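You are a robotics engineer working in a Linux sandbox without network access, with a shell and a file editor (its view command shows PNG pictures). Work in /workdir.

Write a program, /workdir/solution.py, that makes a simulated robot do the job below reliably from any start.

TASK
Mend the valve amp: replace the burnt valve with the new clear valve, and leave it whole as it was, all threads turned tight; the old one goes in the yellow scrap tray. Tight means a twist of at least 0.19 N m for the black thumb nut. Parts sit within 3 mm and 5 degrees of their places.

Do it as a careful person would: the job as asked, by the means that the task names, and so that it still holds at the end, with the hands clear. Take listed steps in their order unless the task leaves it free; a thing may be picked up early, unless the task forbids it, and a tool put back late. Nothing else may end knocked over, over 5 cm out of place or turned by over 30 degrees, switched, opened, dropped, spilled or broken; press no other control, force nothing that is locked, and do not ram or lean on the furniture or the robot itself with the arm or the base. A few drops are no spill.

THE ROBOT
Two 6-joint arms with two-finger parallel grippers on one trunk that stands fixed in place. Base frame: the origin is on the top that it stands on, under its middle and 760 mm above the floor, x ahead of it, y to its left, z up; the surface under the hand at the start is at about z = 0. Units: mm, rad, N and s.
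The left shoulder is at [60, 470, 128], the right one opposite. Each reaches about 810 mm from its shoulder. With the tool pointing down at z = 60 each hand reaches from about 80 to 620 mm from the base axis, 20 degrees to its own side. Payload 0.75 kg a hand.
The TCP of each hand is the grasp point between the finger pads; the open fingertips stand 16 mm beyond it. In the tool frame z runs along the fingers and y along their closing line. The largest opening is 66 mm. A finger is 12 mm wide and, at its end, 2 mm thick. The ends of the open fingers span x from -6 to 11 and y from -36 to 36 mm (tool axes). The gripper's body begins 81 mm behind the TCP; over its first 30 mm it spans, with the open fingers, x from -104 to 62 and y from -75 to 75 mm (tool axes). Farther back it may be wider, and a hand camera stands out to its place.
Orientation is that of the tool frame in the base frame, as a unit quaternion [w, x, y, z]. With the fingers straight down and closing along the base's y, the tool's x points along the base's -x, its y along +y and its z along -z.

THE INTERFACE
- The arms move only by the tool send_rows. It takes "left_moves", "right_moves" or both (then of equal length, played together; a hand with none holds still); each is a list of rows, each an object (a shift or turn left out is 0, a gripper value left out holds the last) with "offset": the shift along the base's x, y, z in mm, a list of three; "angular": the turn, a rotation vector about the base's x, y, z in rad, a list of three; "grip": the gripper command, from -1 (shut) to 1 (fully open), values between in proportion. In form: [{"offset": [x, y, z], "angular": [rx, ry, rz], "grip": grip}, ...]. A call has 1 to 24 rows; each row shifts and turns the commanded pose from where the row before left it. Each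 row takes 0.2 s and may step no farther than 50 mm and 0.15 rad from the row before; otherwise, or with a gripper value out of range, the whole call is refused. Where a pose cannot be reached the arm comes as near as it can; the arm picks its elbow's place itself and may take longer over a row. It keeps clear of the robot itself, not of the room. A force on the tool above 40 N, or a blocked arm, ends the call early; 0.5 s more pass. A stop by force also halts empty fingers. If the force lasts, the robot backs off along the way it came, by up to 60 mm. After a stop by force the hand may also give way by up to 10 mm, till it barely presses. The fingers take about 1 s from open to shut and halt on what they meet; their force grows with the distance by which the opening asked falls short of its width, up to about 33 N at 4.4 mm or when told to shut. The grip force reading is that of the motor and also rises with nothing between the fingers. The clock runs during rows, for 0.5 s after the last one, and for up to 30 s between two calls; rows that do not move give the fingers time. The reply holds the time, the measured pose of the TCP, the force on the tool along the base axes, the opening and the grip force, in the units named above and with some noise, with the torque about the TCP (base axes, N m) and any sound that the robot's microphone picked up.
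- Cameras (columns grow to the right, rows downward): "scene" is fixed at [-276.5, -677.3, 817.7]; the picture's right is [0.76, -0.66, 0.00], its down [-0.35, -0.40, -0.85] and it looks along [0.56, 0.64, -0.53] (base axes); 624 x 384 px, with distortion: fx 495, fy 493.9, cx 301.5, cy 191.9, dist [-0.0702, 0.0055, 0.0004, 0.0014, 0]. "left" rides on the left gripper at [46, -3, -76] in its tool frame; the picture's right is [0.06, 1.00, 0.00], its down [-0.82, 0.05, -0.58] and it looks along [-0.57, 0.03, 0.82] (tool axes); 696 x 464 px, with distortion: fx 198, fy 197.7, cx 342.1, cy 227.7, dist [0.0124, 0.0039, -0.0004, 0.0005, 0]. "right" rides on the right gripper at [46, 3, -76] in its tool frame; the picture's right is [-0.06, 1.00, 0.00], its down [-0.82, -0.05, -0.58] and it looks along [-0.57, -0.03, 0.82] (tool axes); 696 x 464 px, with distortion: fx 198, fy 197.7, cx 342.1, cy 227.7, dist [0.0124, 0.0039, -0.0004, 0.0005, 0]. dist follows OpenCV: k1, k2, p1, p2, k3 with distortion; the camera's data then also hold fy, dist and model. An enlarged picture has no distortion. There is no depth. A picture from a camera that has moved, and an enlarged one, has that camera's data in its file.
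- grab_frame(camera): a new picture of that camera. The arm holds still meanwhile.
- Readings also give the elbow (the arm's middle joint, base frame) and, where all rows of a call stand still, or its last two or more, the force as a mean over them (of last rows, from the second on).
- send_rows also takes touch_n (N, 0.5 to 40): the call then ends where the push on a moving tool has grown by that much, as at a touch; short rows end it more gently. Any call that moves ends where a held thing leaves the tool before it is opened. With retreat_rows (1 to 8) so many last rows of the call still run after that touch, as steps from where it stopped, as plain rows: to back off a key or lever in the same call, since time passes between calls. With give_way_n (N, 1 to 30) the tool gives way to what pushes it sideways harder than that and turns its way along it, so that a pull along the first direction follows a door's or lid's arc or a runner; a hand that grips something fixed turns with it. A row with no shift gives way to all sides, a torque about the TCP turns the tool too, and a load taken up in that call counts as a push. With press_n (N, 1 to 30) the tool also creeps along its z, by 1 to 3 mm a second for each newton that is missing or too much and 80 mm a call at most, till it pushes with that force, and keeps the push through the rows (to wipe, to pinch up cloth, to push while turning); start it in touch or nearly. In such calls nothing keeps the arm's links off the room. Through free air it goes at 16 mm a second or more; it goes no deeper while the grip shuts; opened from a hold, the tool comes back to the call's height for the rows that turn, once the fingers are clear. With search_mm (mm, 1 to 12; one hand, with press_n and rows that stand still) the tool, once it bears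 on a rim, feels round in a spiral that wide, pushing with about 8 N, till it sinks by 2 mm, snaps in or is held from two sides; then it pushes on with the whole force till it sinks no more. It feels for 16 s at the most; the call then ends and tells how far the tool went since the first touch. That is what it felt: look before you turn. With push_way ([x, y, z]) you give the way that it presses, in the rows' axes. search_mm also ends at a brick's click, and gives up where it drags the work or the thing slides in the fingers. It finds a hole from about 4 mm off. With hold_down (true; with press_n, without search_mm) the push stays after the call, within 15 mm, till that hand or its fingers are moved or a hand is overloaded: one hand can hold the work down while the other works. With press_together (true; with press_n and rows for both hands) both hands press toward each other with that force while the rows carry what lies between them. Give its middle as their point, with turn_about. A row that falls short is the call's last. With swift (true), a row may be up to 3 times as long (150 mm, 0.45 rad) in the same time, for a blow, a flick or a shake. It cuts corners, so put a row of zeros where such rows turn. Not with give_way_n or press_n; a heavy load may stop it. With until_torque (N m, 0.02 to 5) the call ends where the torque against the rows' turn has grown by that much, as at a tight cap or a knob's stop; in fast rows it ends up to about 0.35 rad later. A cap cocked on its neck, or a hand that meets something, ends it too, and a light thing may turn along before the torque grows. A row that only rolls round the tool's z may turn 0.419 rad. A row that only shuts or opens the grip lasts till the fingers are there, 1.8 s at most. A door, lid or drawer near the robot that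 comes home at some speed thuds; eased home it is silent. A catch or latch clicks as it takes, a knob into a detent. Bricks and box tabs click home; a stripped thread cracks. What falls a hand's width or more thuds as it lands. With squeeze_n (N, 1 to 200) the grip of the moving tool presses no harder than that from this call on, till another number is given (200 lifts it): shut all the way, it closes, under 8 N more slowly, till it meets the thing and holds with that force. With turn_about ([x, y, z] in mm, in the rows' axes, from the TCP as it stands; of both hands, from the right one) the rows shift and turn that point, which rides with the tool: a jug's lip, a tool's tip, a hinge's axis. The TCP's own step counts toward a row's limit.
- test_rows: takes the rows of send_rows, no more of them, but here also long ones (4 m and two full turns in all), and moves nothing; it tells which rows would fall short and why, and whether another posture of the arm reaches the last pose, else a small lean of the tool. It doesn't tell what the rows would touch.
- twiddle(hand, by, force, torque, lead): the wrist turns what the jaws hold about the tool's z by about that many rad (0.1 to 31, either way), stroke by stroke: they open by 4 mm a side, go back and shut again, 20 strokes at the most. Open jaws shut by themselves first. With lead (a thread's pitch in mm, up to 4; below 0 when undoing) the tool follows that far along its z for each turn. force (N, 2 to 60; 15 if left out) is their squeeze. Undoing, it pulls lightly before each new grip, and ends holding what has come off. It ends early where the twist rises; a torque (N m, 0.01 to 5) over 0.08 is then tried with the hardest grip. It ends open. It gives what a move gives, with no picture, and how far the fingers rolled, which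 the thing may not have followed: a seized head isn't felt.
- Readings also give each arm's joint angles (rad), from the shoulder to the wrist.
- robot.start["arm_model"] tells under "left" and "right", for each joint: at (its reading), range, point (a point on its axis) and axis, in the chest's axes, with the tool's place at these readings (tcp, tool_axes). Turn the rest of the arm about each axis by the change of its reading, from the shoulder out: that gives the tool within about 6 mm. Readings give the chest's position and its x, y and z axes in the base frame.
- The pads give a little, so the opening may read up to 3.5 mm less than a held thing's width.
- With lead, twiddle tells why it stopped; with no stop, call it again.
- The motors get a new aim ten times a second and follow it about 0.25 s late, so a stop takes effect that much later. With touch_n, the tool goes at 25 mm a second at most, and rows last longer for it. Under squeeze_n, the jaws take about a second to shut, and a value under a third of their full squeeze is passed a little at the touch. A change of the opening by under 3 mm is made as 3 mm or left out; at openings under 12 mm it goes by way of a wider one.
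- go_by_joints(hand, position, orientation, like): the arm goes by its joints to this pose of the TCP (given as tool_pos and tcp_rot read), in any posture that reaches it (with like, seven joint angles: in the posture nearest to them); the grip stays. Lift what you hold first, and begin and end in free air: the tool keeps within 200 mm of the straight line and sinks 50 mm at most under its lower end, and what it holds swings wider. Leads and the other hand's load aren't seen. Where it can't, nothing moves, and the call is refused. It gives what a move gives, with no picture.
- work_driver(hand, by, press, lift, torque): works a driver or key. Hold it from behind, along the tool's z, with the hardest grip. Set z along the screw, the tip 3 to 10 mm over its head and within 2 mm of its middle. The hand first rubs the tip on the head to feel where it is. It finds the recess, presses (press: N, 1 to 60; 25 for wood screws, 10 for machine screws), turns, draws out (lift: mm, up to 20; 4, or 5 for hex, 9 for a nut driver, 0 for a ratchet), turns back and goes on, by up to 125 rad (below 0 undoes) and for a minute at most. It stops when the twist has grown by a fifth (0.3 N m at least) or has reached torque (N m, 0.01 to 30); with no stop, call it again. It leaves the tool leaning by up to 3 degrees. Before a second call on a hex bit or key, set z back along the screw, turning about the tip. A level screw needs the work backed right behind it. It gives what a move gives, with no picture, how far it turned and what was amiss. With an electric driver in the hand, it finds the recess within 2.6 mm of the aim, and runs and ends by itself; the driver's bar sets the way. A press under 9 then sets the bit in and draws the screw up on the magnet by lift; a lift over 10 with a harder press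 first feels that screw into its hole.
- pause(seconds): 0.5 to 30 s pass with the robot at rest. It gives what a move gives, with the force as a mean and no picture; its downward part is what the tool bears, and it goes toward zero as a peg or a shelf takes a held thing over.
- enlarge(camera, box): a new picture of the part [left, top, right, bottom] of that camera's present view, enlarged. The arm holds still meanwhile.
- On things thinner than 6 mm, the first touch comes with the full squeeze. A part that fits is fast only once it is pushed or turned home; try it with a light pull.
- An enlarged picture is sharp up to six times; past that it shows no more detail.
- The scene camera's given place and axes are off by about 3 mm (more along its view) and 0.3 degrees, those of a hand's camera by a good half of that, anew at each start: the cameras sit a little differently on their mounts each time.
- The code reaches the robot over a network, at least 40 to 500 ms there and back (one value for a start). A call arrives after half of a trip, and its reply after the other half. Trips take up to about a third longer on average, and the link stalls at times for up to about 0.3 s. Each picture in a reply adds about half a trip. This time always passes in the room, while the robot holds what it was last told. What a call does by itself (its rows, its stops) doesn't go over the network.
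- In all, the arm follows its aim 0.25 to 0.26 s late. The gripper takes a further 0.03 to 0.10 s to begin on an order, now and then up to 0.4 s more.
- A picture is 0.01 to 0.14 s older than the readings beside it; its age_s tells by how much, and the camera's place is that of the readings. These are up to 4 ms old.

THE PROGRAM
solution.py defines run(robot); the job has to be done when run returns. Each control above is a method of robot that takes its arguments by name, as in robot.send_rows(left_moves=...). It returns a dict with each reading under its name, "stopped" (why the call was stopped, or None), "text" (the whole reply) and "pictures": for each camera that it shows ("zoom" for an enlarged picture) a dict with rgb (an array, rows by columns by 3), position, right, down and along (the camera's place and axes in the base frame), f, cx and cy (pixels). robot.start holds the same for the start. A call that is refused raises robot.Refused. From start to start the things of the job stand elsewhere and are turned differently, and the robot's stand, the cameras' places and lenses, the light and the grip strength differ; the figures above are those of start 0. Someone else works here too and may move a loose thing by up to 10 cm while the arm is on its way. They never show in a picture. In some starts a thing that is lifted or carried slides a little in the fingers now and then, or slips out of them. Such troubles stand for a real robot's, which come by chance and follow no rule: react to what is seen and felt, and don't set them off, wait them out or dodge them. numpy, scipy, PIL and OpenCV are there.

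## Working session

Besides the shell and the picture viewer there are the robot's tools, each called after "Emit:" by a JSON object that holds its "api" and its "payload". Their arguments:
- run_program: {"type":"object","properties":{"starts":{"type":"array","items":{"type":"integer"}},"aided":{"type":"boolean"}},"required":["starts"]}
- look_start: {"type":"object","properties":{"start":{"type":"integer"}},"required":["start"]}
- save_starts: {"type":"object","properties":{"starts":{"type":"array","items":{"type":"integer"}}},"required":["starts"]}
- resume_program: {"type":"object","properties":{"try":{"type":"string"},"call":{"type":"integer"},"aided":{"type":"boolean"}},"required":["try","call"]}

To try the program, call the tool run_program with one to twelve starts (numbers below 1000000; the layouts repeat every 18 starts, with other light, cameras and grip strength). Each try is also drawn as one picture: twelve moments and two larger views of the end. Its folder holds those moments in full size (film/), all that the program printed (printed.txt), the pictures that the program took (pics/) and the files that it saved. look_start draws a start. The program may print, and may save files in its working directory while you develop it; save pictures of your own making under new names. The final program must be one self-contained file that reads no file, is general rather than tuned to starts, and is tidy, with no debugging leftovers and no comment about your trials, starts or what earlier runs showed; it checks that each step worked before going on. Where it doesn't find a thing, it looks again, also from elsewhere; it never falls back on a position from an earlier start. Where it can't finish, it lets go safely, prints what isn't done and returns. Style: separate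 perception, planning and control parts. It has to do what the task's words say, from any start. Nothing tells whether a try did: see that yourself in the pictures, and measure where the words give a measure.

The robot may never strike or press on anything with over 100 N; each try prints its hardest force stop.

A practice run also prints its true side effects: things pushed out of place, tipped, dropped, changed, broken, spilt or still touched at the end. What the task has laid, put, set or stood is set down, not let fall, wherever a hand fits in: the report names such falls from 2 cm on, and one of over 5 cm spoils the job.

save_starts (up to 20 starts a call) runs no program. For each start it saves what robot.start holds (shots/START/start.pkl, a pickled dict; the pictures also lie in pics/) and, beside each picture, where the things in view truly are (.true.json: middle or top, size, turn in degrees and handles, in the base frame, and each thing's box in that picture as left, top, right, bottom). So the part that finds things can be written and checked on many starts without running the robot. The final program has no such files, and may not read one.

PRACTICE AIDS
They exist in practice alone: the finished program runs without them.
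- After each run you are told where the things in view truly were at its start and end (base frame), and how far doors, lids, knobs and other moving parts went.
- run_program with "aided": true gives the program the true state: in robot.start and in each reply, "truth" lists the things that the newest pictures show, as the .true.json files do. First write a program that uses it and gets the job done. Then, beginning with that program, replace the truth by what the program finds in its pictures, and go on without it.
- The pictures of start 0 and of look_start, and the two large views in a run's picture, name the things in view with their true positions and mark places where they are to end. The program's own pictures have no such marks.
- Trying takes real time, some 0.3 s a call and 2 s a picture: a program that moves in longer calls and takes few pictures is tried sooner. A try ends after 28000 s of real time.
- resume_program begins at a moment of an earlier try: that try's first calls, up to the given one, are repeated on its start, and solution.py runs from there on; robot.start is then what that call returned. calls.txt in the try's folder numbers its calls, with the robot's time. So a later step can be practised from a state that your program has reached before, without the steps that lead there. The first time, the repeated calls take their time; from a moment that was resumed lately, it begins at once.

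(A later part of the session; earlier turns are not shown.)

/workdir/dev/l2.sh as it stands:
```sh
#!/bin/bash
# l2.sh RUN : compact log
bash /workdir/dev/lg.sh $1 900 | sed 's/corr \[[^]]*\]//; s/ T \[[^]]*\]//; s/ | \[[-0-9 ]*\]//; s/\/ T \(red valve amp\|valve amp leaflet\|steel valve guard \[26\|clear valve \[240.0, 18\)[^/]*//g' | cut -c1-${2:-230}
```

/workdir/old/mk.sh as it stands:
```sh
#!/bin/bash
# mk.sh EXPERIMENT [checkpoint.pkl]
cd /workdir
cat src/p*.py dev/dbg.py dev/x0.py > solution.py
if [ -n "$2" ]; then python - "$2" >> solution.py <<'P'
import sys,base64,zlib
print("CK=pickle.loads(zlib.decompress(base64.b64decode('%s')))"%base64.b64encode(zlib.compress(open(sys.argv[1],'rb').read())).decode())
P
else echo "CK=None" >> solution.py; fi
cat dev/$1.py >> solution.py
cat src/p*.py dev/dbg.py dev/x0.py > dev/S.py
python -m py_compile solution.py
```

```bash
cd /workdir && cat src/p6_job.py
```

```text
class Worker:
    """The skills of the arm that does the job: looking, searching, carrying, picking, placing and inserting."""

    NUDGES = [(0, 0), (0, 0)] + [(r * np.cos(a), r * np.sin(a)) for r in (1.2, 2.4) for a in np.arange(4) * np.pi / 2 + r]

    def __init__(self, robot, side):
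        self.arm = Arm(robot, side)
        self.bench = self.arm.bench
        self.planner = Planner(self.bench)

    def check_hold(self):
        body = self.bench.held
        if body and self.arm.opening < HOLDS[body.kind].width - 8:
            self.bench.lose(body)
            raise Trouble(f"the {body.name} has left the fingers")

    def look(self, closely_at=None):
        """Updates the bench from a new picture, and from an enlarged one of the given part if that is small."""
        self.check_hold()
        fit = self.bench.update(self.arm.picture())
        count, share = fit.agreement(self.bench.amp)
        if count > 50 and share < 0.3:
            raise Trouble("the amp is not where it should be")
        if closely_at not in (None, self.bench.guard):
            middle = apply(self.bench.pose(closely_at), closely_at.solids[0].points.mean(0))
            fit = self.bench.update(self.arm.close_up(middle))
        return fit

    def expect(self, body, fit, share=0.55):
        """Gives a part up for lost unless the fit shows it."""
        if not fit.shows(body, share):
            self.bench.lose(body)
            raise Trouble(f"the {body.name} is not where it should be")

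    def spot(self, body):
        """Looks for a lost part in the present view, closely at each likely place."""
        bench, picture = self.bench, self.look().picture
        if body is bench.tray:
            return bench.find_tray(picture)
        return bench.recall(body, self.arm.close_up(bench.middle(body))) or any(
            bench.recognise(body, patch, self.arm.close_up((bench.pose(bench.board) @ patch)[:3, 3]))
            for patch in bench.patches(body, picture))

    def locate(self, body):
        """Searches for a part, if it is lost, from one view after another."""
        if body.located or self.spot(body):
            return
        for view in self.planner.search_views(body):
            self.travel(view)
            if self.spot(body):
                return
        raise Trouble(f"the {body.name} is nowhere to be seen")

    def go(self, *corners):
        poses = self.planner.way(self.arm.pose, *corners)
        arrived = not poses or self.arm.follow(poses)
        self.check_hold()
        if not arrived:
            raise Trouble("the arm was stopped on its way")

    def travel(self, goal):
        """Goes up, across and down to the goal."""
        arm, planner = self.arm, self.planner
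        end = planner.over(goal)
        wrist = planner.joints(planner.within_reach(end))[5]
        if abs(wrist - arm.joints[5]) > 1:
            self.go(planner.over(arm.pose))
            arm.roll_to(wrist, step=0.2 if self.bench.held is self.bench.guard else 0.41)
        self.go(planner.over(arm.pose), end, goal)

    def retreat(self):
        """Lets go of all but a carried part, and rises into free air from whatever state a trouble has left."""
        arm = self.arm
        with suppress(Trouble):
            self.check_hold()
        if not self.bench.held:
            arm.grip(arm.opening + 16)
        arm.rise(max(self.planner.transit_height() - arm.pose[2, 3], 0))
        arm.sync()
        self.check_hold()

    def reach(self, body, *goals):
        """Brings the open fingers round a part that is to go to these poses."""
        arm, hold = self.arm, HOLDS[body.kind]
        self.locate(body)
        grip = self.planner.grip(body, *goals)
        self.travel(raised(self.bench.pose(body) @ grip, hold.hover))
        arm.grip(hold.opening)
        self.bench.loosen(body, spread(0.3, 0))
        self.expect(body, self.look(body))
        arm.glide(raised(self.bench.pose(body) @ grip, hold.hover - 17), 8)
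        arm.glide(self.bench.pose(body) @ grip, 6)
        self.expect(body, self.look(), 0.35)
        arm.settle(self.bench.pose(body) @ grip, 0.7)

    def clasp(self, body, squeeze):
        self.arm.grip(0, squeeze_n=squeeze)
        if abs(self.arm.opening - HOLDS[body.kind].width) > 4.5:
            self.bench.lose(body)
            raise Trouble(f"the fingers did not shut on the {body.name}")

    def pick(self, body, *goals):
        self.reach(body, *goals)
        self.clasp(body, HOLDS[body.kind].squeeze)
        self.bench.take(body)

    def lift(self, height):
        """Draws the held part straight up out of its place, and sees that it came along."""
        arm, body, start = self.arm, self.bench.held, self.arm.pose
        arm.glide(raised(start, height), 3, free=False)
        arm.glide(raised(arm.pose, 20), 10)
        if not self.look().shows(body, 0.4):
            arm.glide(start, 5, free=False)
            self.bench.lose(body)
            raise Trouble(f"the {body.name} did not come along")

    def obtain(self, body, height, *goals):
        """Picks a part up from wherever it is, unless the hand has it already."""
        if body is not self.bench.held:
            self.pick(body, *goals)
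            self.lift(height)

    def release(self, support, seat, doubt):
        """Lets go of the held part, which now has this pose on a support, and looks at it from above."""
        arm, body = self.arm, self.bench.held
        hold = HOLDS[body.kind]
        arm.relax()
        arm.grip(hold.opening)
        self.bench.put(body, support, seat, doubt)
        arm.glide(raised(arm.pose, hold.hover), 8)
        self.expect(body, self.look(body))

    def set_down(self, seat):
        """Sets the held part down at this seat on the board."""
        arm, bench, body = self.arm, self.bench, self.bench.held
        self.travel(self.planner.carrying(body, bench.board, raised(seat, 35)))
        self.look()
        arm.glide(self.planner.carrying(body, bench.board, raised(seat, 6)), 8)
        arm.glide(self.planner.carrying(body, bench.board, raised(seat, -2)), 2, free=False)
        self.check_hold()
        rest = bench.pose(body, bench.board)
        if rest[2, 3] > seat[2, 3] + 5:
            raise Trouble(f"the {body.name} did not get down")
        self.release(bench.board, frame(seat[:3, :3], (*rest[:2, 3], seat[2, 3])),
                     spread(3, 3, 4) if bench.lies(body) else spread(1.5, 0.1, 0.1, 1.5 * (body is bench.guard)))

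    def park(self):
        self.set_down(self.planner.parking(self.bench.held))

    def hover_to_lay(self, place):
        self.travel(raised(self.planner.laying(self.bench.held, place)[0], 50))
        return self.look().picture

    def lay(self, place):
        """Lays the valve that the hand holds upright over a place down flat on it, and backs away."""
        arm, valve = self.arm, self.bench.held
        poses = self.planner.laying(valve, place)
        arm.glide(raised(poses[0], 8), 10)
        arm.grip(0, squeeze_n=8)
        self.check_hold()
        arm.follow([raised(poses[0], 4), raised(poses[0], 1)] + [raised(pose, -2) for pose in poses], free=False)
        arm.grip(VALVE_HOLD.opening)
        self.bench.put(valve, None, frame(None, place), spread(0, 0))
        self.bench.lose(valve)
        self.go(arm.pose @ shift(z=-50), raised(poses[0], 70))

    def insert(self, seat, depth, proof=lambda: True):
        """Slides the held part down to a seat on the amp, which it enters this far above it.

        It tries again a little to the side as long as the part isn't seen there, or fails the proof.
        """
        arm, bench, body = self.arm, self.bench, self.bench.held

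        def aim(height, nudge=(0, 0)):
            return self.planner.carrying(body, bench.amp, shift(*nudge, height) @ seat)

        self.travel(aim(depth + 25))
        self.look(body)
        for nudge in self.NUDGES:
            arm.glide(aim(depth + 6, nudge), 6)
            self.look(body)
            tip = apply(bench.pose(body, bench.hand), (0, 0, -HOLDS[body.kind].depth))
            arm.settle(aim(depth, nudge), 0.35, tip, above=4)
            arm.sink(bench.offset(body, seat)[1] - depth + 5)
            if depth > 5 and bench.offset(body, seat)[1] < depth - 2:
                arm.glide(aim(-2), 1.5, free=False)
            self.look()
            beside, height, turn = bench.offset(body, seat)
            if beside < 3 and height < depth / 2 and turn < 3 * DEG and proof():
                return
            arm.glide(raised(arm.pose, depth + 12 - height), 3, free=False)
        raise Trouble(f"the {body.name} does not go into its place")

    def let_go(self):
        """Sets down what the hand holds, on a free place if it can, else right below; then takes the hand away."""
        arm, bench = self.arm, self.bench
        with suppress(Trouble):
            self.retreat()
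            if bench.held and bench.held.kind == "valve" and not bench.lies(bench.held):
                place = apply(bench.pose(bench.board), self.planner.parking(bench.held)[:3, 3] * (1, 1, 0))
                self.hover_to_lay(place)
                self.lay(place)
            elif bench.held:
                self.park()
        with suppress(Trouble):
            if bench.held:
                arm.rise(-arm.pose[2, 3], touch_n=5)
                bench.lose(bench.held)
            self.retreat()


# ======================================================================================
# The job
# ======================================================================================

class Job(Worker):
    """The steps of the repair. Each one checks its own result, and can be taken up again after a trouble."""

    ATTEMPTS = 5
    TIGHT = 0.19
    LEAD = THREAD_PITCH / (2 * np.pi)

    def __init__(self, robot):
        pictures = [Picture(robot.start["pictures"][camera]) for camera in ("scene", "left", "right")]
        self.mats = by_score([mat for picture in pictures for mat in find_mats(picture, picture.pose)])
        super().__init__(robot, "right" if self.mats and self.mats[0][1, 3] < 0 else "left")
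        self.burnt, self.socket = None, None

    def steps(self):
        return [("find the amp and the tray", self.prepare),
                ("take off the first thumb nut", lambda: self.remove_nut(0)),
                ("take off the second thumb nut", lambda: self.remove_nut(1)),
                ("take off the guard", self.remove_guard),
                ("tell which valve is burnt", self.inspect),
                ("pull the burnt valve", self.pull_valve),
                ("lay the burnt valve in the scrap tray", self.scrap),
                ("plug in the new valve", self.fit_valve),
                ("put the guard back", self.fit_guard),
                ("screw the first thumb nut tight", lambda: self.fit_nut(0)),
                ("screw the second thumb nut tight", lambda: self.fit_nut(1)),
                ("take the hand away", self.withdraw)]

    def attempt(self, step):
        """Does a step; after a trouble it backs off, takes a new look at the board and tries again."""
        for count in range(self.ATTEMPTS):
            try:
                if count:
                    self.retreat()
                    self.survey()
                step()
                return True
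            except Trouble as trouble:
                print(f"Trouble: {trouble}.")
        return False

    def survey(self):
        """Makes sure where the board and the amp are, from as many views as it takes."""
        arm, bench, planner = self.arm, self.bench, self.planner
        if not bench.held:
            arm.grip(66)
        mats = [bench.pose(bench.board)] if bench.amp.located else self.mats[:2]
        views = [view for mat in mats for view in planner.overviews(mat)] + list(planner.sweep())
        for view in views:
            self.travel(view)
            picture = arm.picture()
            if bench.discover(picture):
                return
            for closer in [view for mat in bench.mats(picture)[:1] for view in planner.overviews(mat)][:1]:
                self.travel(closer)
                if bench.discover(arm.picture()):
                    return
        raise Trouble("the amp is not to be seen")

    def prepare(self):
        if not self.bench.amp.located:
            self.arm.sync()
            self.survey()
        self.locate(self.bench.tray)

    def nut_seat(self, index, height=0.0):
        return shift(*STUDS[index], GUARD_HEIGHT + height)

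    def nut_height(self, index):
        return np.clip(self.bench.offset(self.bench.nuts[index], self.nut_seat(index))[1], 0, THREAD_LENGTH)

    def on_stud(self, index):
        nut = self.bench.nuts[index]
        self.locate(nut)
        return self.bench.sits(nut, self.nut_seat(index), THREAD_LENGTH + 4)

    def regrip(self, nut, wrist, squeeze):
        """Opens, rolls the wrist to this angle, and shuts on the nut again, in line with its stud."""
        arm, bench = self.arm, self.bench
        arm.grip(NUT_HOLD.opening + 10)
        arm.roll_to(wrist)
        self.expect(nut, self.look(), 0.45)
        arm.settle(bench.pose(nut) @ pointing_down((0, 0, NUT_HOLD.height), yaw_of(bench.pose(bench.hand, nut))), 0.9)
        arm.relax()
        self.clasp(nut, squeeze)

    def turn_nut(self, index, angle, step=0.41, **options):
        """Turns the gripped nut, positive to tighten, and follows it along the thread. Gives the angle turned."""
        arm, before = self.arm, self.arm.joints[5]
        whole = arm.roll(angle, step, **options)
        turned = before - arm.joints[5]
        height = np.clip(self.nut_height(index) - turned * self.LEAD, 0, THREAD_LENGTH)
        self.bench.put(self.bench.nuts[index], self.bench.amp, self.nut_seat(index, height), spread(0.1, 0.3))
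        if not whole:
            raise Trouble("a thumb nut does not turn freely")
        return turned

    def comes_off(self, nut):
        """Pulls lightly at the gripped nut, and takes it along if it follows."""
        arm, bench, start = self.arm, self.bench, self.arm.pose
        bench.take(nut)
        arm.glide(raised(start, 6), 2, free=False)
        if arm.pose[2, 3] > start[2, 3] + 3:
            self.lift(10)
            return True
        bench.put(nut, *bench.taken_from, spread(0.1, 0.3))
        arm.bear(start, 0)
        return False

    def unscrew(self, index):
        """Turns a nut off its stud, till it comes along with the hand."""
        arm, nut = self.arm, self.bench.nuts[index]
        self.reach(nut)
        left = (THREAD_LENGTH - self.nut_height(index)) / self.LEAD
        if left < 2 * np.pi:
            self.clasp(nut, NUT_HOLD.squeeze)
            if self.comes_off(nut):
                return
        for stroke in range(14):
            self.regrip(nut, -arm.WRIST_RANGE, NUT_HOLD.squeeze if stroke else 200)
            if not stroke:
                left += self.turn_nut(index, -0.5, 0.05)
            left += self.turn_nut(index, arm.joints[5] - arm.WRIST_RANGE)
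            if left < 0 and self.comes_off(nut):
                return
        raise Trouble("a thumb nut does not come off")

    def remove_nut(self, index):
        if self.on_stud(index):
            self.unscrew(index)
        self.obtain(self.bench.nuts[index], 10)
        self.park()

    def remove_guard(self):
        self.obtain(self.bench.guard, 20)
        self.park()

    def inspect(self):
        """Tells the burnt valve by its dull top."""
        arm, bench = self.arm, self.bench
        amp = bench.pose(bench.amp)
        tops = [apply(amp, (GUARD_AT[0] + x, 0, SOCKET_HEIGHT + VALVE_HEIGHT)) for x in (0, -30, 20)]
        for view in self.planner.views(tops, tops[0][2] + 70, amp, 18 * DEG):
            self.travel(view)
            self.look()
            gloss = [bench.gloss(arm.close_up(apply(bench.pose(valve), (0, 0, 45)), 4), valve) for valve in bench.valves]
            if min(gloss) < 0.6 * max(gloss):
                index = int(np.argmin(gloss))
                self.burnt, self.socket = bench.valves[index], shift(*SOCKETS[index], SOCKET_HEIGHT)
                self.burnt.name = "burnt valve"
                return
        raise Trouble("neither valve looks burnt")

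    def pull_valve(self):
        arm, bench, valve = self.arm, self.bench, self.burnt
        self.locate(valve)
        if not bench.sits(valve, self.socket, PIN_LENGTH):
            return
        self.pick(valve)
        line, free = arm.pose, CONTACT_LENGTH - bench.offset(valve, self.socket)[1]
        for force in range(8, 65, 4):
            pulled = arm.bear(line, -force)
            self.check_hold()
            if arm.pose[2, 3] > line[2, 3] + max(free, 0) + 2:
                bench.loosen(valve, spread(3, 3, 5))
                arm.glide(raised(line, max(arm.pose[2, 3] - line[2, 3], PIN_LENGTH) + 4), 3, free=False)
                return self.lift(5)
            if not pulled:
                break
        arm.relax()
        bench.lose(valve)
        raise Trouble("the burnt valve does not come out")

    def scrap(self):
        bench, planner, valve, tray = self.bench, self.planner, self.burnt, self.bench.tray
        self.locate(valve)
        if bench.in_tray(valve):
            return
        self.obtain(valve, 15)
        for view in planner.views([bench.pose(tray)[:3, 3]], 200):
            self.travel(view)
        bench.lose(tray)
        self.locate(tray)
        if bench.lies(valve):
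            flat = bench.pose(tray, bench.board) @ shift(z=TRAY_FLOOR + VALVE_RADIUS) @ lying()
            self.set_down(planner.seat(valve, bench.board, flat))
            return
        if bench.tray_floor(self.hover_to_lay(apply(bench.pose(tray), TRAY_FLOOR * UP)))[0] < 0.7:
            bench.lose(tray)
            raise Trouble("the tray is not where it should be")
        self.lay(apply(bench.pose(tray), TRAY_FLOOR * UP))
        if bench.tray_floor(self.look().picture)[1] < 0.05:
            raise Trouble("the burnt valve does not show in the tray")

    def stand_up(self, valve):
        """Stands a fallen valve in its block again, so that it can be taken from above."""
        bench = self.bench
        self.obtain(valve, 10)
        seat = self.planner.seat(valve, bench.amp, bench.pose(bench.board, bench.amp) @ shift(*BLOCK_AT, BLOCK_HEIGHT))
        self.insert(seat, PIN_LENGTH)
        self.release(bench.board, bench.pose(valve, bench.board), spread(1.0, 1.0, 2.0))

    def press_home(self):
        """Pushes the held valve into the socket, harder and harder till it snaps. True if it went in."""
        arm, bench, valve = self.arm, self.bench, self.bench.held
        seat = self.socket @ upright((0, 0, 0), yaw_of(bench.pose(valve, bench.amp)))
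        line, start = self.planner.carrying(valve, bench.amp, seat), arm.pose[2, 3]
        for force in range(12, 65, 4):
            if not arm.bear(line, force) or arm.push > 33:
                break
            if arm.heard("snap"):
                arm.bear(line, force - 4)
                break
        arm.bear(line, 0)
        return arm.pose[2, 3] < start - CONTACT_LENGTH / 2

    def fit_valve(self):
        bench, valve = self.bench, self.bench.spare
        self.locate(valve)
        if tilt_of(bench.pose(valve, bench.hand if valve is bench.held else None)) > 30 * DEG:
            self.stand_up(valve)
        if bench.sits(valve, self.socket, CONTACT_LENGTH + 1):
            self.pick(valve)
            self.press_home()
        else:
            self.obtain(valve, 15, bench.pose(bench.amp) @ self.socket)
            self.insert(raised(self.socket, CONTACT_LENGTH), PIN_LENGTH - CONTACT_LENGTH, self.press_home)
        self.look()
        self.release(bench.amp, bench.pose(valve, bench.amp), spread(0.5, 1.0, 1.0))
        beside, height, turn = bench.offset(valve, self.socket)
        if beside > 2 or height > 2 or turn > 4 * DEG:
            raise Trouble("the new valve is not home")

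    def fit_guard(self):
        bench, guard = self.bench, self.bench.guard
        seat = shift(*GUARD_AT, GUARD_HEIGHT)
        self.obtain(guard, 15 if guard.parent is bench.amp else 5)
        seat = self.planner.turned(guard, bench.amp, seat, count=2)[0]
        self.insert(seat, STUD_HEIGHT - GUARD_HEIGHT + GUARD_PLATE)
        self.release(bench.amp, bench.pose(guard, bench.amp), spread(1.0, 1.0, 0.5, 0.5))
        beside, height, turn = bench.offset(guard, seat)
        if beside > 2.5 or height > 2 or turn > 2 * DEG:
            raise Trouble("the guard does not lie on its posts")
        bench.put(guard, bench.amp, seat, spread(0.7, 0.05, 0.05, 0.4))

    def fit_nut(self, index):
        arm, bench, nut = self.arm, self.bench, self.bench.nuts[index]
        if self.on_stud(index):
            self.reach(nut)
            left = self.nut_height(index) / self.LEAD - 4.0
        else:
            seat = self.nut_seat(index, THREAD_LENGTH)
            self.obtain(nut, 5)
            self.insert(self.planner.seat(nut, bench.amp, seat), STUD_HEIGHT - seat[2, 3])
            arm.relax()
            bench.put(nut, bench.amp, seat, spread(0.3, 0.3))
            left = THREAD_LENGTH / self.LEAD - 1.0
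        while left > 0.2:
            self.regrip(nut, arm.WRIST_RANGE, NUT_HOLD.squeeze)
            left -= self.turn_nut(index, min(left, arm.joints[5] + arm.WRIST_RANGE), until_torque=0.3)
        self.tighten(index)
        arm.grip(NUT_HOLD.opening)
        arm.glide(raised(arm.pose, NUT_HOLD.hover), 8)
        bench.loosen(nut, spread(0, 1))
        self.expect(nut, self.look(nut))
        if self.nut_height(index) > 1.5:
            raise Trouble("a thumb nut is stuck above the guard")

    def tighten(self, index):
        """Turns a nut on in small steps till its twist, beyond the wrist's own friction, is well over tight."""
        arm, twists = self.arm, []
        for _ in range(4):
            self.regrip(self.bench.nuts[index], 2.0, 200)
            while arm.joints[5] > -2.0:
                friction = min(np.median(twists[:6]), 0.2) if twists else 0.2
                recent = np.array(twists[-4:] or [0.0]) - friction
                if recent[-1] > 1.75 * self.TIGHT or recent.min() > 1.25 * self.TIGHT:
                    return
                self.turn_nut(index, 0.07 if recent[-1] > 0.08 else 0.15)
                twists.append(arm.twist)
        raise Trouble("a thumb nut does not get tight")

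    def withdraw(self):
        self.go(raised(self.arm.pose, max(330 - self.arm.pose[2, 3], 0)))


def run(robot):
    job = Job(robot)
    steps = job.steps()
    for number, (_, step) in enumerate(steps):
        if not job.attempt(step):
            job.let_go()
            print("Not done: " + "; ".join(name for name, _ in steps[number:]) + ".")
            return
    print("The amp is mended.")
```

```bash
cd /workdir && cat dev/mk.sh; ls dev; cat dev/l3.sh; cat dev/ed.py; ls runs | tail -30
```

```text
#!/bin/bash
# mk.sh [-c checkpoint.pkl] [-s last step] [-x experiment]
cd /workdir
cat src/p*.py dev/dbg.py > dev/S.py; cp dev/S.py solution.py
while getopts c:s:x:d: o; do case $o in
c) python - "$OPTARG" >> solution.py <<'P'
import sys,base64,zlib
print("CK=zlib.decompress(base64.b64decode('%s'))"%base64.b64encode(zlib.compress(open(sys.argv[1],'rb').read())).decode())
P
;;
s) echo "STOP_AFTER=$OPTARG" >> solution.py;;
d) echo "DROPS=$OPTARG" >> solution.py;;
x) cat dev/$OPTARG.py >> solution.py;;
esac; done
python -m py_compile solution.py
S.py
dbg.py
ed.py
l2.sh
l3.sh
lg.sh
mk.sh
mont.py
plot.py
shares.py
slides.py
t1.py
t10.py
t11.py
t12.py
t13.py
t14.py
t15.py
t16.py
t17.py
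t18.py
t19.py
t2.py
t20.py
t21.py
t22.py
t3.py
t4.py
t5.py
t6.py
t7.py
t8.py
t9.py
tslides.py
v.py
x1.py
#!/bin/bash
# l3.sh RUN : very compact log
bash /workdir/dev/l2.sh $1 400 | sed 's/ \(board\|amp\|v0\|v1\):[0-9]*\/[0-9.]*//g; s/ t [0-9.]* p/ p/; s/ op / /; s/sag \[.*//' | grep -v "^- \(travel\|spot\|regrip\)\|bear \|turned\|^ offset" | cut -c1-${2:-200}
def sub(f,a,b):
    f='/workdir/'+f; s=open(f).read(); assert s.count(a)==1,(f,a,s.count(a)); open(f,'w').write(s.replace(a,b))
def between(f,a,b,new):
    f='/workdir/'+f; s=open(f).read(); i=s.index(a); j=s.index(b,i) if b else len(s); open(f,'w').write(s[:i]+new+s[j:])
031_start15
031_start16
031_start17
031_start40
031_start9
032_start0
033_start10
033_start14
033_start17
034_start17
035_start17
036_start101
036_start102
036_start103
036_start104
036_start105
036_start106
036_start107
036_start108
037_start17
038_start105
039_start102
039_start109
039_start110
039_start111
039_start112
039_start113
039_start114
039_start115
040_start115
```

```bash
cd /workdir && cat dev/hook.py 2>/dev/null | head -200; cat runs/040_start115/printed.txt | head -150
```

```text
Trouble: the new valve has left the fingers.
```

```bash
cd /workdir && cat dev/dbg.py; cat dev/l2.sh dev/lg.sh; bash dev/l3.sh 040_start115 | head -120
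```

```text
# ---------------------------------------------------------------- development only
import pickle, base64, zlib, time, io, traceback
from PIL import Image
np.set_printoptions(precision=2,suppress=True,linewidth=170)
class Log:
    f=None; n=0; truth=None; job=None; save=True
def log(*a):
    if Log.f is None: Log.f=open('log.txt','w')
    print(*a,file=Log.f,flush=True)
def six(T): return np.r_[T[:3,3],np.degrees(rotvec(T[:3,:3]))]
def tsix(T): return np.r_[T[:3,3],np.degrees(rotvec(T[:3,:3]@pointing_down((0,0,0),yaw_of(T))[:3,:3].T))[:2],np.degrees(yaw_of(T))]
def dsix(d): return np.r_[d[:3],np.degrees(d[3:])]
def fm(v,p=1): return '['+' '.join(('%.*f'%(p,x)) for x in v)+']'
class Spy:
    def __init__(s,robot,first=0): s.r=robot; s.start=robot.start; s.Refused=robot.Refused; Log.n=first; Log.truth=robot.start.get('truth')
    def __getattr__(s,name):
        f=getattr(s.r,name)
        def call(**k):
            r=f(**k); Log.n+=1
            if r.get('truth'): Log.truth=r['truth']
            if name not in('grab_frame','enlarge'):
                side='right' if 'right_moves' in k or k.get('hand')=='right' else 'left'
                rows=k.get(side+'_moves'); a=name
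                if rows:
                    a='%dr %s %.2f'%(len(rows),fm(np.sum([w.get('offset',[0,0,0]) for w in rows],0)),np.sum([w.get('angular',[0,0,0]) for w in rows],0)[2])
                    if 'grip' in rows[0]: a+=' g%.0f'%((rows[0]['grip']+1)*33)
                    a+=''.join(' %s=%s'%(x,y) for x,y in k.items() if not x.endswith('_moves'))
                log('#%d'%Log.n,a,'t',r.get('t'),'p',fm(r[side+'_tool_pos']),'J6 %.3f'%r[side+'_joint angles'][6],'F',fm(r[side+'_wrist_force']),'T',fm(r[side+'_torque'],2),'op',r.get(side+'_opening'),r.get(side+'_grip_force'),
                    ('STOP '+r['stopped'][:110]) if r['stopped'] else '',{x:y for x,y in r.items() if x not in KNOWN and not x.startswith(('left_','right_','left joints','right joints','stopped'))} or '')
            return r
        return call
KNOWN={'stopped','text','t','chest position','chest axes','pictures','truth','taken'}
def draw(fit,fn=None,k=1):
    im=np.clip(fit.picture.rgb,0,255).astype(np.uint8)
    if k!=1: im=cv2.resize(im,None,fx=k,fy=k,interpolation=cv2.INTER_CUBIC)
    lay=fit.world.layout(fit.state)
    for e in fit.edges:
        err,_,noise=fit.misfit(e,lay); uv=e.pixels+err[:,None]*e.normals
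        for a,g in zip(uv,e.found&(abs(err)<2*noise)):
            x,y=np.round((a+.5)*k-.5).astype(int); im[max(y,0):y+2,max(x,0):x+2]=(0,255,0) if g else (255,0,255)
    if fn: Image.fromarray(im).save(fn)
    return im
G=globals()
class Pk(pickle.Pickler):
    def persistent_id(s,o):
        if isinstance(o,Spy): return '@robot'
        if isinstance(o,type) and G.get(o.__name__) is o and o.__module__==Body.__module__: return o.__name__
        for n in('BOARD','AMP','GUARD','NUT','VALVE','CLEAR_VALVE','TRAY'):
            if o is G[n]: return n
def dumps(o):
    b=io.BytesIO(); Pk(b).dump(o); return b.getvalue()
def loads(data,robot=None):
    class U(pickle.Unpickler):
        def persistent_load(s,n): return robot if n=='@robot' else G[n]
    d=U(io.BytesIO(data)).load(); w=d['world'] if 'world' in d else d['job'].bench
    for b in w.bodies: b.kind=b.name.split()[-1]; b.last_seen=getattr(b,'last_seen',np.zeros(3))
    w.spare.solids=CLEAR_VALVE
    return d
def save_look(world,pic,tag=''):
    if not Log.save: return
    name='L%03d%s'%(Log.n,tag)
    Image.fromarray(pic.rgb.astype(np.uint8)).save(name+'.png',compress_level=1)
    open(name+'.pkl','wb').write(dumps(dict(world=world,truth=Log.truth,pic={k:v for k,v in pic.__dict__.items() if k!='rgb'})))
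def load_look(name):
    d=loads(open(name+'.pkl','rb').read()); p=Picture.__new__(Picture); p.__dict__.update(d['pic']); p.rgb=np.array(Image.open(name+'.png').convert('RGB'),np.float32); p.truth=d['truth']
    return d['world'],p
def checkpoint(job,step):
    a=job.arm; r,w=a.reply,getattr(a,'whole',None); a.reply={k:v for k,v in r.items() if k!='pictures'}; a.whole=None
    open('ck%03d.pkl'%Log.n,'wb').write(dumps(dict(job=job,n=Log.n,step=step))); a.reply,a.whole=r,w
def short(b,w): return {'thumb nut':'nut%d'%(b is w.nuts[1]),'fitted valve':'v%d'%(b is w.valves[1]),'burnt valve':'burnt','new valve':'new'}.get(b.name,b.name)
def truth(*names):
    for t in (Log.truth or []):
        if any(n in t['name'] for n in names): log('   T',t['name'],t.get('centre',t.get('top')),t.get('yaw'),t.get('tilt'))
def instrument():
    def after(cls,name,report,before=None):
        f=getattr(cls,name)
        def g(s,*a,**k):
            m=before(s,*a) if before else None
            r=f(s,*a,**k); report(s,m,r,*a); return r
        setattr(cls,name,g)
    def pre(w,pic,*a):
        save_look(w,pic); return w.pose(w.hand,w.amp)
    def post(w,h0,fit,pic):
        held=[b for b in w.parts if b.parent is w.hand]
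        log('#%d look'%Log.n,' '.join('%s:%d/%.2f'%(short(b,w),*fit.agreement(b)) for b in w.parts if fit.agreement(b)[0]>7),'| hand',fm(tsix(w.pose(w.hand,w.amp))),'corr',fm(dsix(gap(h0,w.pose(w.hand,w.amp)))),
            *(('| held',fm(six(w.pose(held[0],w.amp))),'grip',fm(tsix(w.pose(w.hand,held[0])))) if held else ()))
        if held:
            p=w.pose(held[0])[:3,3]; c=[t for t in (Log.truth or []) if held[0].name.split()[-1] in t['name'] and 'centre' in t and 'amp' not in t['name']]
            if c: t=min(c,key=lambda t: norm(np.array(t['centre'][:2])-p[:2])); log('   T',t['name'],t['centre'],t['yaw'],t['tilt'])
    after(Bench,'update',post,pre)
    after(Bench,'discover',lambda w,m,r,p: log('   discover',r,fm(six(w.pose(w.board))),fm(six(w.pose(w.amp,w.board))),fm(np.degrees(w.state[:6]))),lambda w,p: save_look(w,p,'d'))
    after(Bench,'find_tray',lambda w,m,r,p: log('   tray',r,fm(six(w.pose(w.tray,w.board)))))
    after(Bench,'gloss',lambda w,m,r,p,v: log('   gloss',short(v,w),r),lambda w,p,v: save_look(w,p,'g'))
    after(Bench,'tray_floor',lambda w,m,r,p: log('   tray_floor',r),lambda w,p: save_look(w,p,'t'))
    after(Bench,'patches',lambda w,m,r,b,p: log('   patches',short(b,w),[fm((w.pose(w.board)@x)[:3,3],0) for x in r]),lambda w,b,p: save_look(w,p,'s'))
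    after(Bench,'confirm',lambda w,m,r,pl,p,sh: r and (log('   confirm',r,fm(six(w.pose(pl[0][0]))),'mid',fm(w.middle(pl[0][0]))),truth(pl[0][0].name.split()[-1])),lambda w,pl,p,sh: save_look(w,p,'c'))
    after(Fit,'shows',lambda f,m,r,b,*a: r or b is f.world.held or log('   not shown',short(b,f.world),'%d/%.2f'%f.agreement(b)))
    after(Arm,'settle',lambda a,m,r,goal,tol,tip=(0,0,0),*k: log('   settled',fm(dsix(gap(a.pose,goal))),'beside %.2f'%a.fine_steps(goal,tip)[3],'sag',fm(a.friction.state[:,0]*1e3,0),'play',fm(a.friction.state[:,1]*1e3,0)))
    after(Arm,'send',lambda a,m,r,*k: log('      lag',fm(a.lag()*1e3,0)))
    after(Arm,'bear',lambda a,m,r,line,force: log('   bear',force,fm(dsix(gap(a.pose,line)))))
    after(Bench,'offset',lambda w,m,r,b,seat: log('   offset',short(b,w),'%.1f %.1f %.1f'%(r[0],r[1],r[2]/DEG)))
    for n in('travel','reach','lift','release','park','insert','regrip','retreat','survey','spot','lay','let_go','stand_up'):
        for cls in(Worker,Job):
            if n in cls.__dict__: after(cls,n,lambda *a: None,lambda *a,n=n: log('-',n))
    after(Job,'turn_nut',lambda j,m,r,*a: log('   turned %.3f twist %.2f'%(r,j.arm.twist)))
    go=Worker.go
    def dropping(s,*corners):
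        b=s.bench.held
        if b and Log.step in DROPS:
            kind,amount=DROPS.pop(Log.step); arm=s.arm; log('** TEST',kind,amount)
            if kind=='drop': arm.glide(raised(arm.pose,amount),10)
            if kind=='mid': go(s,*corners[:-2],moved(s.planner.over(arm.pose),gap(s.planner.over(arm.pose),s.planner.over(corners[-1]))*amount))
            arm.grip(arm.opening+14); arm.call('pause',seconds=1.5); arm.grip(0); s.check_hold()
        return go(s,*corners)
    Worker.go=dropping
    steps=Job.steps
    def numbered(job):
        Log.job=job
        def wrap_step(i,name,f):
            def g():
                log('== STEP',i,name,'call',Log.n); checkpoint(job,i); Log.step=i
                if i>STOP_AFTER: raise SystemError('stop')
                try: f()
                except Trouble as e: log('!! TROUBLE',type(e).__name__,e); raise
            return g
        return [(n,wrap_step(i,n,f)) for i,(n,f) in enumerate(steps(job))][Log.first:]
    Job.steps=numbered
Log.first=0; Log.step=-1; DROPS={}; STOP_AFTER=99; CK=None; EXPERIMENT=None
plain_run=run
def run(robot):
    instrument(); t0=time.process_time()
    if CK:
        spy=Spy(robot); d=loads(CK,spy); Log.n=d['n']; Log.first=d['step']; job=d['job']
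        if 'left_tool_pos' in robot.start: job.arm.reply=robot.start
        Job.__new__=lambda cls,r: job; Job.__init__=lambda s,r: None
    else: spy=Spy(robot)
    try:
        if EXPERIMENT: EXPERIMENT(job if CK else Job(spy))
        else: plain_run(spy)
    except SystemError: pass
    except Exception: log(traceback.format_exc()); print(traceback.format_exc()[-600:])
    log('cpu',time.process_time()-t0)
#!/bin/bash
# l2.sh RUN : compact log
bash /workdir/dev/lg.sh $1 900 | sed 's/corr \[[^]]*\]//; s/ T \[[^]]*\]//; s/ | \[[-0-9 ]*\]//; s/\/ T \(red valve amp\|valve amp leaflet\|steel valve guard \[26\|clear valve \[240.0, 18\)[^/]*//g' | cut -c1-${2:-230}
#!/bin/bash
# lg.sh RUN [width]
awk '/^      lag/{printf " |%s", substr($0,10); next} /^   (bear|turned|T )/{printf " /%s", $0; next} {printf "\n%s", $0}' /workdir/runs/$1/log.txt | sed 's/  */ /g' | cut -c1-${2:-220}

== STEP 7 plug in the new valve call 199
- reach
#200 13r [-82.5 65.1 -13.9] 0.63 p [222.4 -29.2 132.2] J6 -0.068 F [3.4 -9.4 1.5] 45.7 0.0
#201 1r [0.0 0.0 0.0] 0.00 g46 p [222.4 -29.3 132.3] J6 -0.068 F [2.5 -9.9 1.2] 45.7 0.0
#202 look new:59/0.63 | hand [-44.2 -184.6 119.3 0.2 0.3 -74.8] 
#203 look new:201/0.75 | hand [-44.4 -184.5 119.3 0.2 0.3 -74.9] 
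#204 2r [-0.1 -0.8 -13.4] -0.00 p [221.8 -29.8 118.6] J6 -0.068 F [3.7 -7.8 0.6] 45.7 0.0
#205 7r [2.9 0.4 -51.3] 0.01 p [222.3 -30.3 82.4] J6 -0.068 F [-0.5 -0.7 1.1] 45.7 0.0
#206 look new:105/0.68 | hand [-44.4 -185.6 69.6 -0.4 -0.2 -75.0] 
#207 2r [-1.5 -1.4 0.2] -0.01 p [222.2 -30.4 82.0] J6 -0.068 F [-0.2 -0.9 0.8] 45.7 0.1
#208 2r [0.0 0.8 -1.6] -0.00 p [221.2 -27.2 76.7] J6 -0.068 F [-1.3 7.0 -1.1] 45.7 0.0
#209 2r [1.0 -2.8 14.3] -0.00 p [222.2 -30.9 78.0] J6 -0.068 F [1.5 -4.4 -1.1] 45.7 0.0
#210 2r [-0.6 1.7 -7.4] 0.01 p [221.5 -29.1 77.9] J6 -0.068 F [-0.3 -0.3 -0.2] 45.7 0.1
#211 2r [0.6 -0.7 7.8] 0.00 p [222.3 -30.2 78.6] J6 -0.068 F [1.9 -6.0 -1.0] 45.7 0.1
 settled [-0.4 0.7 0.3 0.2 0.1 0.0] beside 0.87 
#212 1r [0.0 0.0 0.0] 0.00 g0 squeeze_n=200 p [222.2 -29.9 78.6] J6 -0.068 F [2.7 -6.4 0.2] 27.4 33.1
- lift
#213 5r [0.4 -1.5 18.1] -0.01 p [222.4 -30.5 92.4] J6 -0.068 F [0.8 -0.9 -3.3] 27.4 32.7
#214 2r [-0.1 0.4 18.8] -0.00 p [222.7 -31.1 112.5] J6 -0.068 F [0.2 0.8 -3.0] 27.4 33.5
#215 look new:67/0.85 | hand [-43.8 -186.4 100.0 0.2 -0.1 -75.1]  | held [-43.9 -186.3 48.6 -0.1 -0.1 -0.0] grip [0.1 -0.2 51.4 0.3 -0.0 -75.0] / T clear valve [221.0, -37.0, 88.0] -90.0 0
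- insert
** TEST mid 0.1
#216 6r [0.9 23.6 133.6] -0.01 p [223.5 -16.7 251.0] J6 -0.077 F [3.3 -9.0 2.9] 27.4 32.6
#217 1r [0.0 0.0 0.0] 0.00 g41 p [224.4 -18.1 249.5] J6 -0.077 F [2.4 -6.2 3.6] 41.4 0.1 {'heard': 'thud'}
#218 pause p [224.4 -18.1 249.5] J6 -0.077 F [1.7 -5.9 2.4] 41.4 0.1 
#219 1r [0.0 0.0 0.0] 0.00 g0 p [224.2 -17.4 250.0] J6 -0.077 F [0.6 -2.6 1.4] 0.0 16.9
!! TROUBLE Trouble the new valve has left the fingers
- retreat
#220 1r [0.0 0.0 0.0] 0.00 g16 p [224.7 -18.3 249.4] J6 -0.077 F [1.3 -6.0 3.2] 15.8 0.0
#221 go_by_joints p [224.7 -18.4 243.9] J6 -0.077 F [0.1 -0.1 1.8] 15.8 0.0 
- survey
#222 1r [0.0 0.0 0.0] 0.00 g66 p [225.1 -19.1 241.1] J6 -0.077 F [0.6 -0.6 1.7] 65.5 0.1
#223 2r [1.0 1.7 6.5] -0.00 p [224.9 -19.0 240.1] J6 -0.077 F [0.4 2.2 -1.1] 65.5 0.1
#224 3r [0.0 0.0 0.0] 1.08 p [225.5 -20.0 239.7] J6 0.995 F [2.3 -6.8 3.3] 65.5 0.0
#225 9r [18.4 181.7 87.6] 0.21 p [245.9 160.3 334.4] J6 1.009 F [2.3 -4.8 3.3] 65.5 0.1
 discover True [273.1 155.1 12.3 0.0 0.0 0.8] [0.0 -0.2 -0.0 0.0 0.0 0.0] [-0.2 -0.1 0.3 -1.8 -1.4 0.8]
== STEP 7 plug in the new valve call 226
#227 look guard:181/1.00 nut0:32/0.94 nut1:33/0.85 | hand [-19.1 6.3 321.6 -0.8 -0.6 -0.1] 
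 not shown new 75/0.04
 patches new ['[229 11 28]', '[319 -84 28]', '[269 -21 28]', '[289 -234 17]']
 confirm True [229.8 10.3 27.1 -29.3 -87.2 -29.0] mid [202.7 30.9 26.7] / T clear valve [188.0, 22.0, 27.0] -149.0 92 / T burnt valve [313.0, -78.0, 31.0] 158.0 92
- stand_up
- reach
#230 14r [-65.0 -122.9 -256.7] -0.59 p [180.6 44.2 83.8] J6 1.503 F [-0.6 -0.3 1.1] 65.5 0.1
#231 1r [0.0 0.0 0.0] 0.00 g46 p [181.3 45.1 81.1] J6 1.506 F [0.5 0.8 1.1] 45.7 0.0
#232 look new:86/0.62 | hand [-91.8 -113.5 71.6 -24.9 -31.8 -38.7] 
#233 look new:254/0.72 | hand [-91.9 -113.5 71.5 -24.8 -31.7 -38.8] 
#234 2r [-0.8 0.3 -14.4] 0.01 p [179.6 43.6 69.8] J6 1.639 F [-0.5 -0.8 1.5] 45.7 0.0
#235 7r [4.1 0.7 -39.1] 0.01 p [179.8 36.7 45.9] J6 1.831 F [-4.5 2.8 17.5] 45.7 0.0
#236 look new:102/0.71 | hand [-95.3 -121.7 35.3 -28.3 -33.5 -39.7] 
#237 2r [0.5 5.4 -9.9] 0.02 p [171.8 39.2 30.2] J6 1.854 F [-4.4 -1.9 11.3] 44.6 0.0
#238 2r [4.6 0.4 11.7] 0.01 p [170.0 41.9 28.6] J6 1.838 F [-5.0 -7.4 -0.1] 44.6 0.1
#239 2r [5.2 -2.3 4.5] 0.01 p [170.2 42.0 28.7] J6 1.852 F [-8.5 -5.7 -1.4] 44.6 0.1
#240 2r [-1.6 1.8 -10.9] -0.01 p [170.9 42.8 27.7] J6 1.897 F [-8.9 1.4 7.0] 44.6 0.1
#241 2r [0.3 -0.1 1.2] -0.00 p [171.4 43.5 26.7] J6 1.950 F [-9.2 1.8 4.5] 44.6 0.0
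#242 2r [0.6 0.7 0.4] 0.00 p [172.1 43.3 25.7] J6 1.997 F [-8.7 -0.4 3.6] 44.6 0.1
#243 2r [1.7 2.5 -0.4] 0.01 p [180.9 50.1 24.9] J6 2.032 F [-7.3 4.1 4.0] 46.1 0.7
#244 2r [1.2 2.8 -4.3] 0.01 p [180.7 50.0 24.8] J6 2.063 F [-8.4 5.4 8.9] 46.1 1.3
 settled [1.2 -5.1 6.7 -1.4 13.7 -0.8] beside 7.30 
#245 1r [0.0 0.0 0.0] 0.00 g0 squeeze_n=200 p [177.5 47.0 25.4] J6 2.059 F [-5.5 -0.8 3.7] 27.0 32.9
- lift
#246 4r [-7.5 -8.5 23.8] -0.02 p [179.5 47.7 34.1] J6 2.019 F [-1.9 -1.9 -4.3] 27.0 33.2
#247 2r [1.8 1.5 18.4] 0.01 p [179.3 48.5 52.4] J6 1.941 F [-1.8 -2.4 -3.5] 27.0 32.8
#248 look new:27/0.74 | hand [-96.8 -111.0 41.0 -24.3 -47.4 -37.2]  | held [-52.2 -146.1 43.3 -30.2 -88.5 -30.0] grip [-0.2 -0.0 56.8 7.1 39.0 -9.5] / T clear valve [191.0, 22.0, 54.0] -135.0 91
- insert
#249 7r [-4.5 6.6 194.5] -0.02 p [182.7 53.1 243.9] J6 1.223 F [-1.0 0.2 -2.7] 27.0 32.7
#250 6r [0.0 0.0 0.0] -1.44 p [182.6 52.7 247.0] J6 -1.103 F [0.1 -1.9 -1.6] 27.0 33.6
#251 14r [54.6 -78.2 -139.9] 0.67 p [236.6 -24.0 114.0] J6 -1.213 F [-1.2 7.8 -0.3] 27.0 33.4
#252 look new:27/0.93 | hand [-33.0 -180.1 104.2 23.5 -31.6 -143.1]  | held [-33.6 -180.1 47.3 -0.4 0.5 -133.7] grip [-0.3 -0.0 56.9 7.2 39.0 -9.5] / T clear valve [234.0, -30.0, 87.0] -145.0 1
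#253 look new:87/0.94 | hand [-33.0 -179.8 104.0 23.5 -31.7 -143.1]  | held [-33.6 -179.8 47.1 -0.2 0.8 -133.7] grip [-0.4 -0.2 56.9 7.3 38.8 -9.5] / T clear valve [234.0, -30.0, 87.0] -145.0 1
#254 4r [-22.4 -7.1 -7.6] -0.04 p [217.7 -29.9 93.4] J6 -1.164 F [0.7 -11.0 -0.1] 27.0 33.2
#255 look new:27/0.78 | hand [-52.6 -186.0 83.6 22.0 -33.1 -145.7]  | held [-52.7 -185.9 26.7 0.3 0.5 -136.2] grip [-0.4 -0.2 56.9 7.3 38.8 -9.5] / T clear valve [216.0, -37.0, 66.0] -147.0 1
#256 look new:87/0.99 | hand [-52.4 -185.9 83.6 22.0 -33.1 -145.7]  | held [-52.6 -185.9 26.7 0.3 0.5 -136.2] grip [-0.5 -0.2 56.9 7.3 38.8 -9.5] / T clear valve [216.0, -37.0, 66.0] -147.0 1
#257 2r [13.1 1.8 4.8] 0.03 p [228.6 -28.0 96.7] J6 -1.152 F [0.9 -10.0 -1.1] 27.0 32.5
#258 2r [-3.7 0.6 -9.2] -0.01 p [226.4 -27.4 93.1] J6 -1.159 F [1.3 -9.0 0.5] 27.0 32.8
#259 2r [0.1 -0.5 7.5] -0.00 p [225.3 -27.5 95.4] J6 -1.161 F [-0.2 1.4 -2.7] 27.0 33.0
#260 2r [1.5 -0.9 -5.6] -0.00 p [226.6 -28.3 95.3] J6 -1.162 F [-1.1 4.0 -1.2] 27.0 32.9
#261 2r [-1.5 1.4 -0.8] 0.01 p [226.7 -28.6 95.1] J6 -1.162 F [1.9 -6.4 -0.3] 27.0 33.3
#262 2r [-0.2 0.1 -0.2] 0.00 p [225.9 -27.5 92.7] J6 -1.162 F [0.7 -8.1 -0.8] 27.0 32.7
 settled [-1.1 -0.7 -0.3 0.3 -1.1 0.1] beside 0.52 
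#263 4r [0.4 1.0 -14.1] -0.01 p [226.3 -27.4 88.6] J6 -1.161 F [-0.9 6.9 -1.1] 27.0 32.8
#264 7r [-2.9 -1.8 -9.5] -0.00 p [224.0 -28.0 80.9] J6 -1.131 F [-0.3 1.5 0.9] 27.0 33.4
#265 look new:28/0.93 | hand [-47.0 -184.2 71.2 21.8 -32.7 -144.8]  | held [-47.3 -185.0 14.2 -0.3 -0.3 -135.3] grip [-0.4 -0.2 57.0 7.3 38.9 -9.5] / T clear valve [222.0, -35.0, 54.0] -146.0 0
- release
#267 1r [0.0 0.0 0.0] 0.00 g46 p [224.5 -28.3 79.5] J6 -1.131 F [0.7 -6.9 -0.3] 46.1 0.1
#268 8r [0.7 1.0 49.6] -0.01 p [224.0 -26.6 137.4] J6 -1.251 F [-0.5 9.8 -1.5] 46.1 0.0
#269 look new:27/0.78 | hand [-47.4 -182.2 127.9 21.9 -33.0 -145.0] 
#270 look new:80/0.99 | hand [-47.2 -181.8 128.0 21.9 -33.0 -145.0] 
- reach
#271 16r [1.2 -3.2 10.5] 0.81 p [224.3 -31.4 137.4] J6 -0.347 F [3.5 -9.1 1.1] 46.1 0.0
#272 1r [0.0 0.0 0.0] 0.00 g46 p [224.3 -31.4 137.1] J6 -0.347 F [2.7 -9.3 1.0] 46.1 0.1
#273 look new:56/0.68 | hand [-45.9 -186.1 124.8 -0.4 0.0 -91.3] 
#274 look new:193/0.80 | hand [-46.2 -186.1 124.7 -0.4 -0.0 -91.3] 
#275 3r [-6.4 -0.7 -18.9] 0.01 p [222.0 -30.6 119.0] J6 -0.330 F [2.1 -6.2 0.4] 46.1 0.0
#276 7r [7.7 2.8 -57.1] 0.01 p [224.3 -29.7 76.8] J6 -0.330 F [0.4 -0.6 0.7] 46.1 0.2
#277 look new:114/0.68 | hand [-46.8 -184.2 64.8 0.2 -0.1 -90.6] 
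#278 2r [-4.2 -2.5 18.6] 0.00 p [222.1 -27.6 77.4] J6 -0.328 F [2.0 -3.9 -1.4] 46.1 0.0
#279 2r [2.1 -1.0 -8.5] -0.00 p [224.3 -30.5 76.7] J6 -0.328 F [1.8 -4.0 0.0] 46.1 0.1
#280 2r [-1.8 0.4 8.4] 0.00 p [222.4 -29.2 77.3] J6 -0.328 F [0.6 -4.2 -1.0] 46.1 0.0
#281 2r [1.8 0.0 -8.3] -0.01 p [223.6 -30.6 77.4] J6 -0.328 F [2.0 -5.7 1.0] 46.1 0.1
#282 2r [-1.0 0.9 0.2] -0.00 p [222.7 -27.8 77.2] J6 -0.328 F [-1.6 3.8 -1.1] 46.1 0.1
 settled [0.7 -1.9 1.0 -0.6 -0.2 0.0] beside 1.88 
#283 1r [0.0 0.0 0.0] 0.00 g0 squeeze_n=200 p [223.3 -29.0 77.2] J6 -0.328 F [1.7 -4.1 1.6] 27.4 33.3
- lift
#284 5r [0.6 -1.5 24.5] 0.00 p [222.9 -28.3 90.9] J6 -0.328 F [-0.4 0.1 -3.3] 27.4 33.4
#285 2r [-0.7 1.6 18.7] -0.00 p [222.5 -27.2 110.0] J6 -0.328 F [0.2 -1.3 -2.5] 27.4 32.8
#286 look new:65/0.80 | hand [-48.7 -181.5 97.9 0.3 0.1 -90.6]  | held [-48.9 -182.2 47.0 -0.2 0.0 -135.5] grip [-0.5 -0.4 50.9 -0.2 0.3 45.0] / T clear valve [221.0, -33.0, 87.0] -146.0 0
- insert
#287 5r [-2.9 9.0 135.5] -0.01 p [222.8 -26.0 251.8] J6 -0.328 F [2.9 -9.8 3.1] 27.4 33.6
#288 6r [0.0 0.0 0.0] 2.17 p [222.8 -25.6 254.1] J6 1.861 F [2.7 -7.6 2.7] 27.4 32.9
#289 9r [23.2 138.8 -104.5] 0.18 p [243.6 116.9 163.8] J6 1.868 F [1.1 -0.4 1.4] 27.4 33.4
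#290 look new:66/0.83 | hand [-24.9 -36.5 151.3 -0.5 0.2 45.1]  | held [-24.3 -36.3 100.4 -0.3 -0.2 0.2] grip [-0.5 -0.5 50.8 -0.2 0.3 45.0] / T clear valve [244.0, 113.0, 139.0] -11.0 0
#291 look new:204/0.89 | hand [-24.8 -36.8 151.2 -0.5 0.1 45.1]  | held [-24.2 -36.5 100.6 -0.2 -0.2 0.2] grip [-0.3 -0.4 50.6 -0.3 0.4 45.0] / T clear valve [244.0, 113.0, 139.0] -11.0 0
#292 4r [-2.2 -0.6 -20.6] -0.01 p [243.2 117.2 142.5] J6 1.868 F [1.0 0.0 2.5] 27.4 33.1
#293 look new:64/0.86 | hand [-25.4 -36.4 130.1 -0.0 0.4 45.0]  | held [-25.2 -35.8 79.3 0.3 0.1 0.1] grip [-0.3 -0.4 50.7 -0.3 0.3 45.0] / T clear valve [243.0, 113.0, 118.0] -11.0 0
#294 look new:204/0.91 | hand [-25.7 -36.8 130.0 -0.1 0.4 45.1]  | held [-25.3 -36.1 79.4 0.3 0.0 0.1] grip [-0.4 -0.5 50.6 -0.3 0.3 45.0] / T clear valve [243.0, 113.0, 118.0] -11.0 0
#295 2r [1.6 1.7 9.5] 0.00 p [242.7 116.8 143.1] J6 1.862 F [1.7 -4.5 -0.2] 27.4 33.1
#296 2r [1.4 -3.1 -8.8] 0.00 p [243.5 117.2 140.5] J6 1.862 F [-2.3 2.2 0.4] 27.4 32.7
#297 2r [-1.2 0.1 4.7] 0.00 p [243.4 117.4 140.5] J6 1.869 F [0.6 -1.0 -1.4] 27.4 32.5
```

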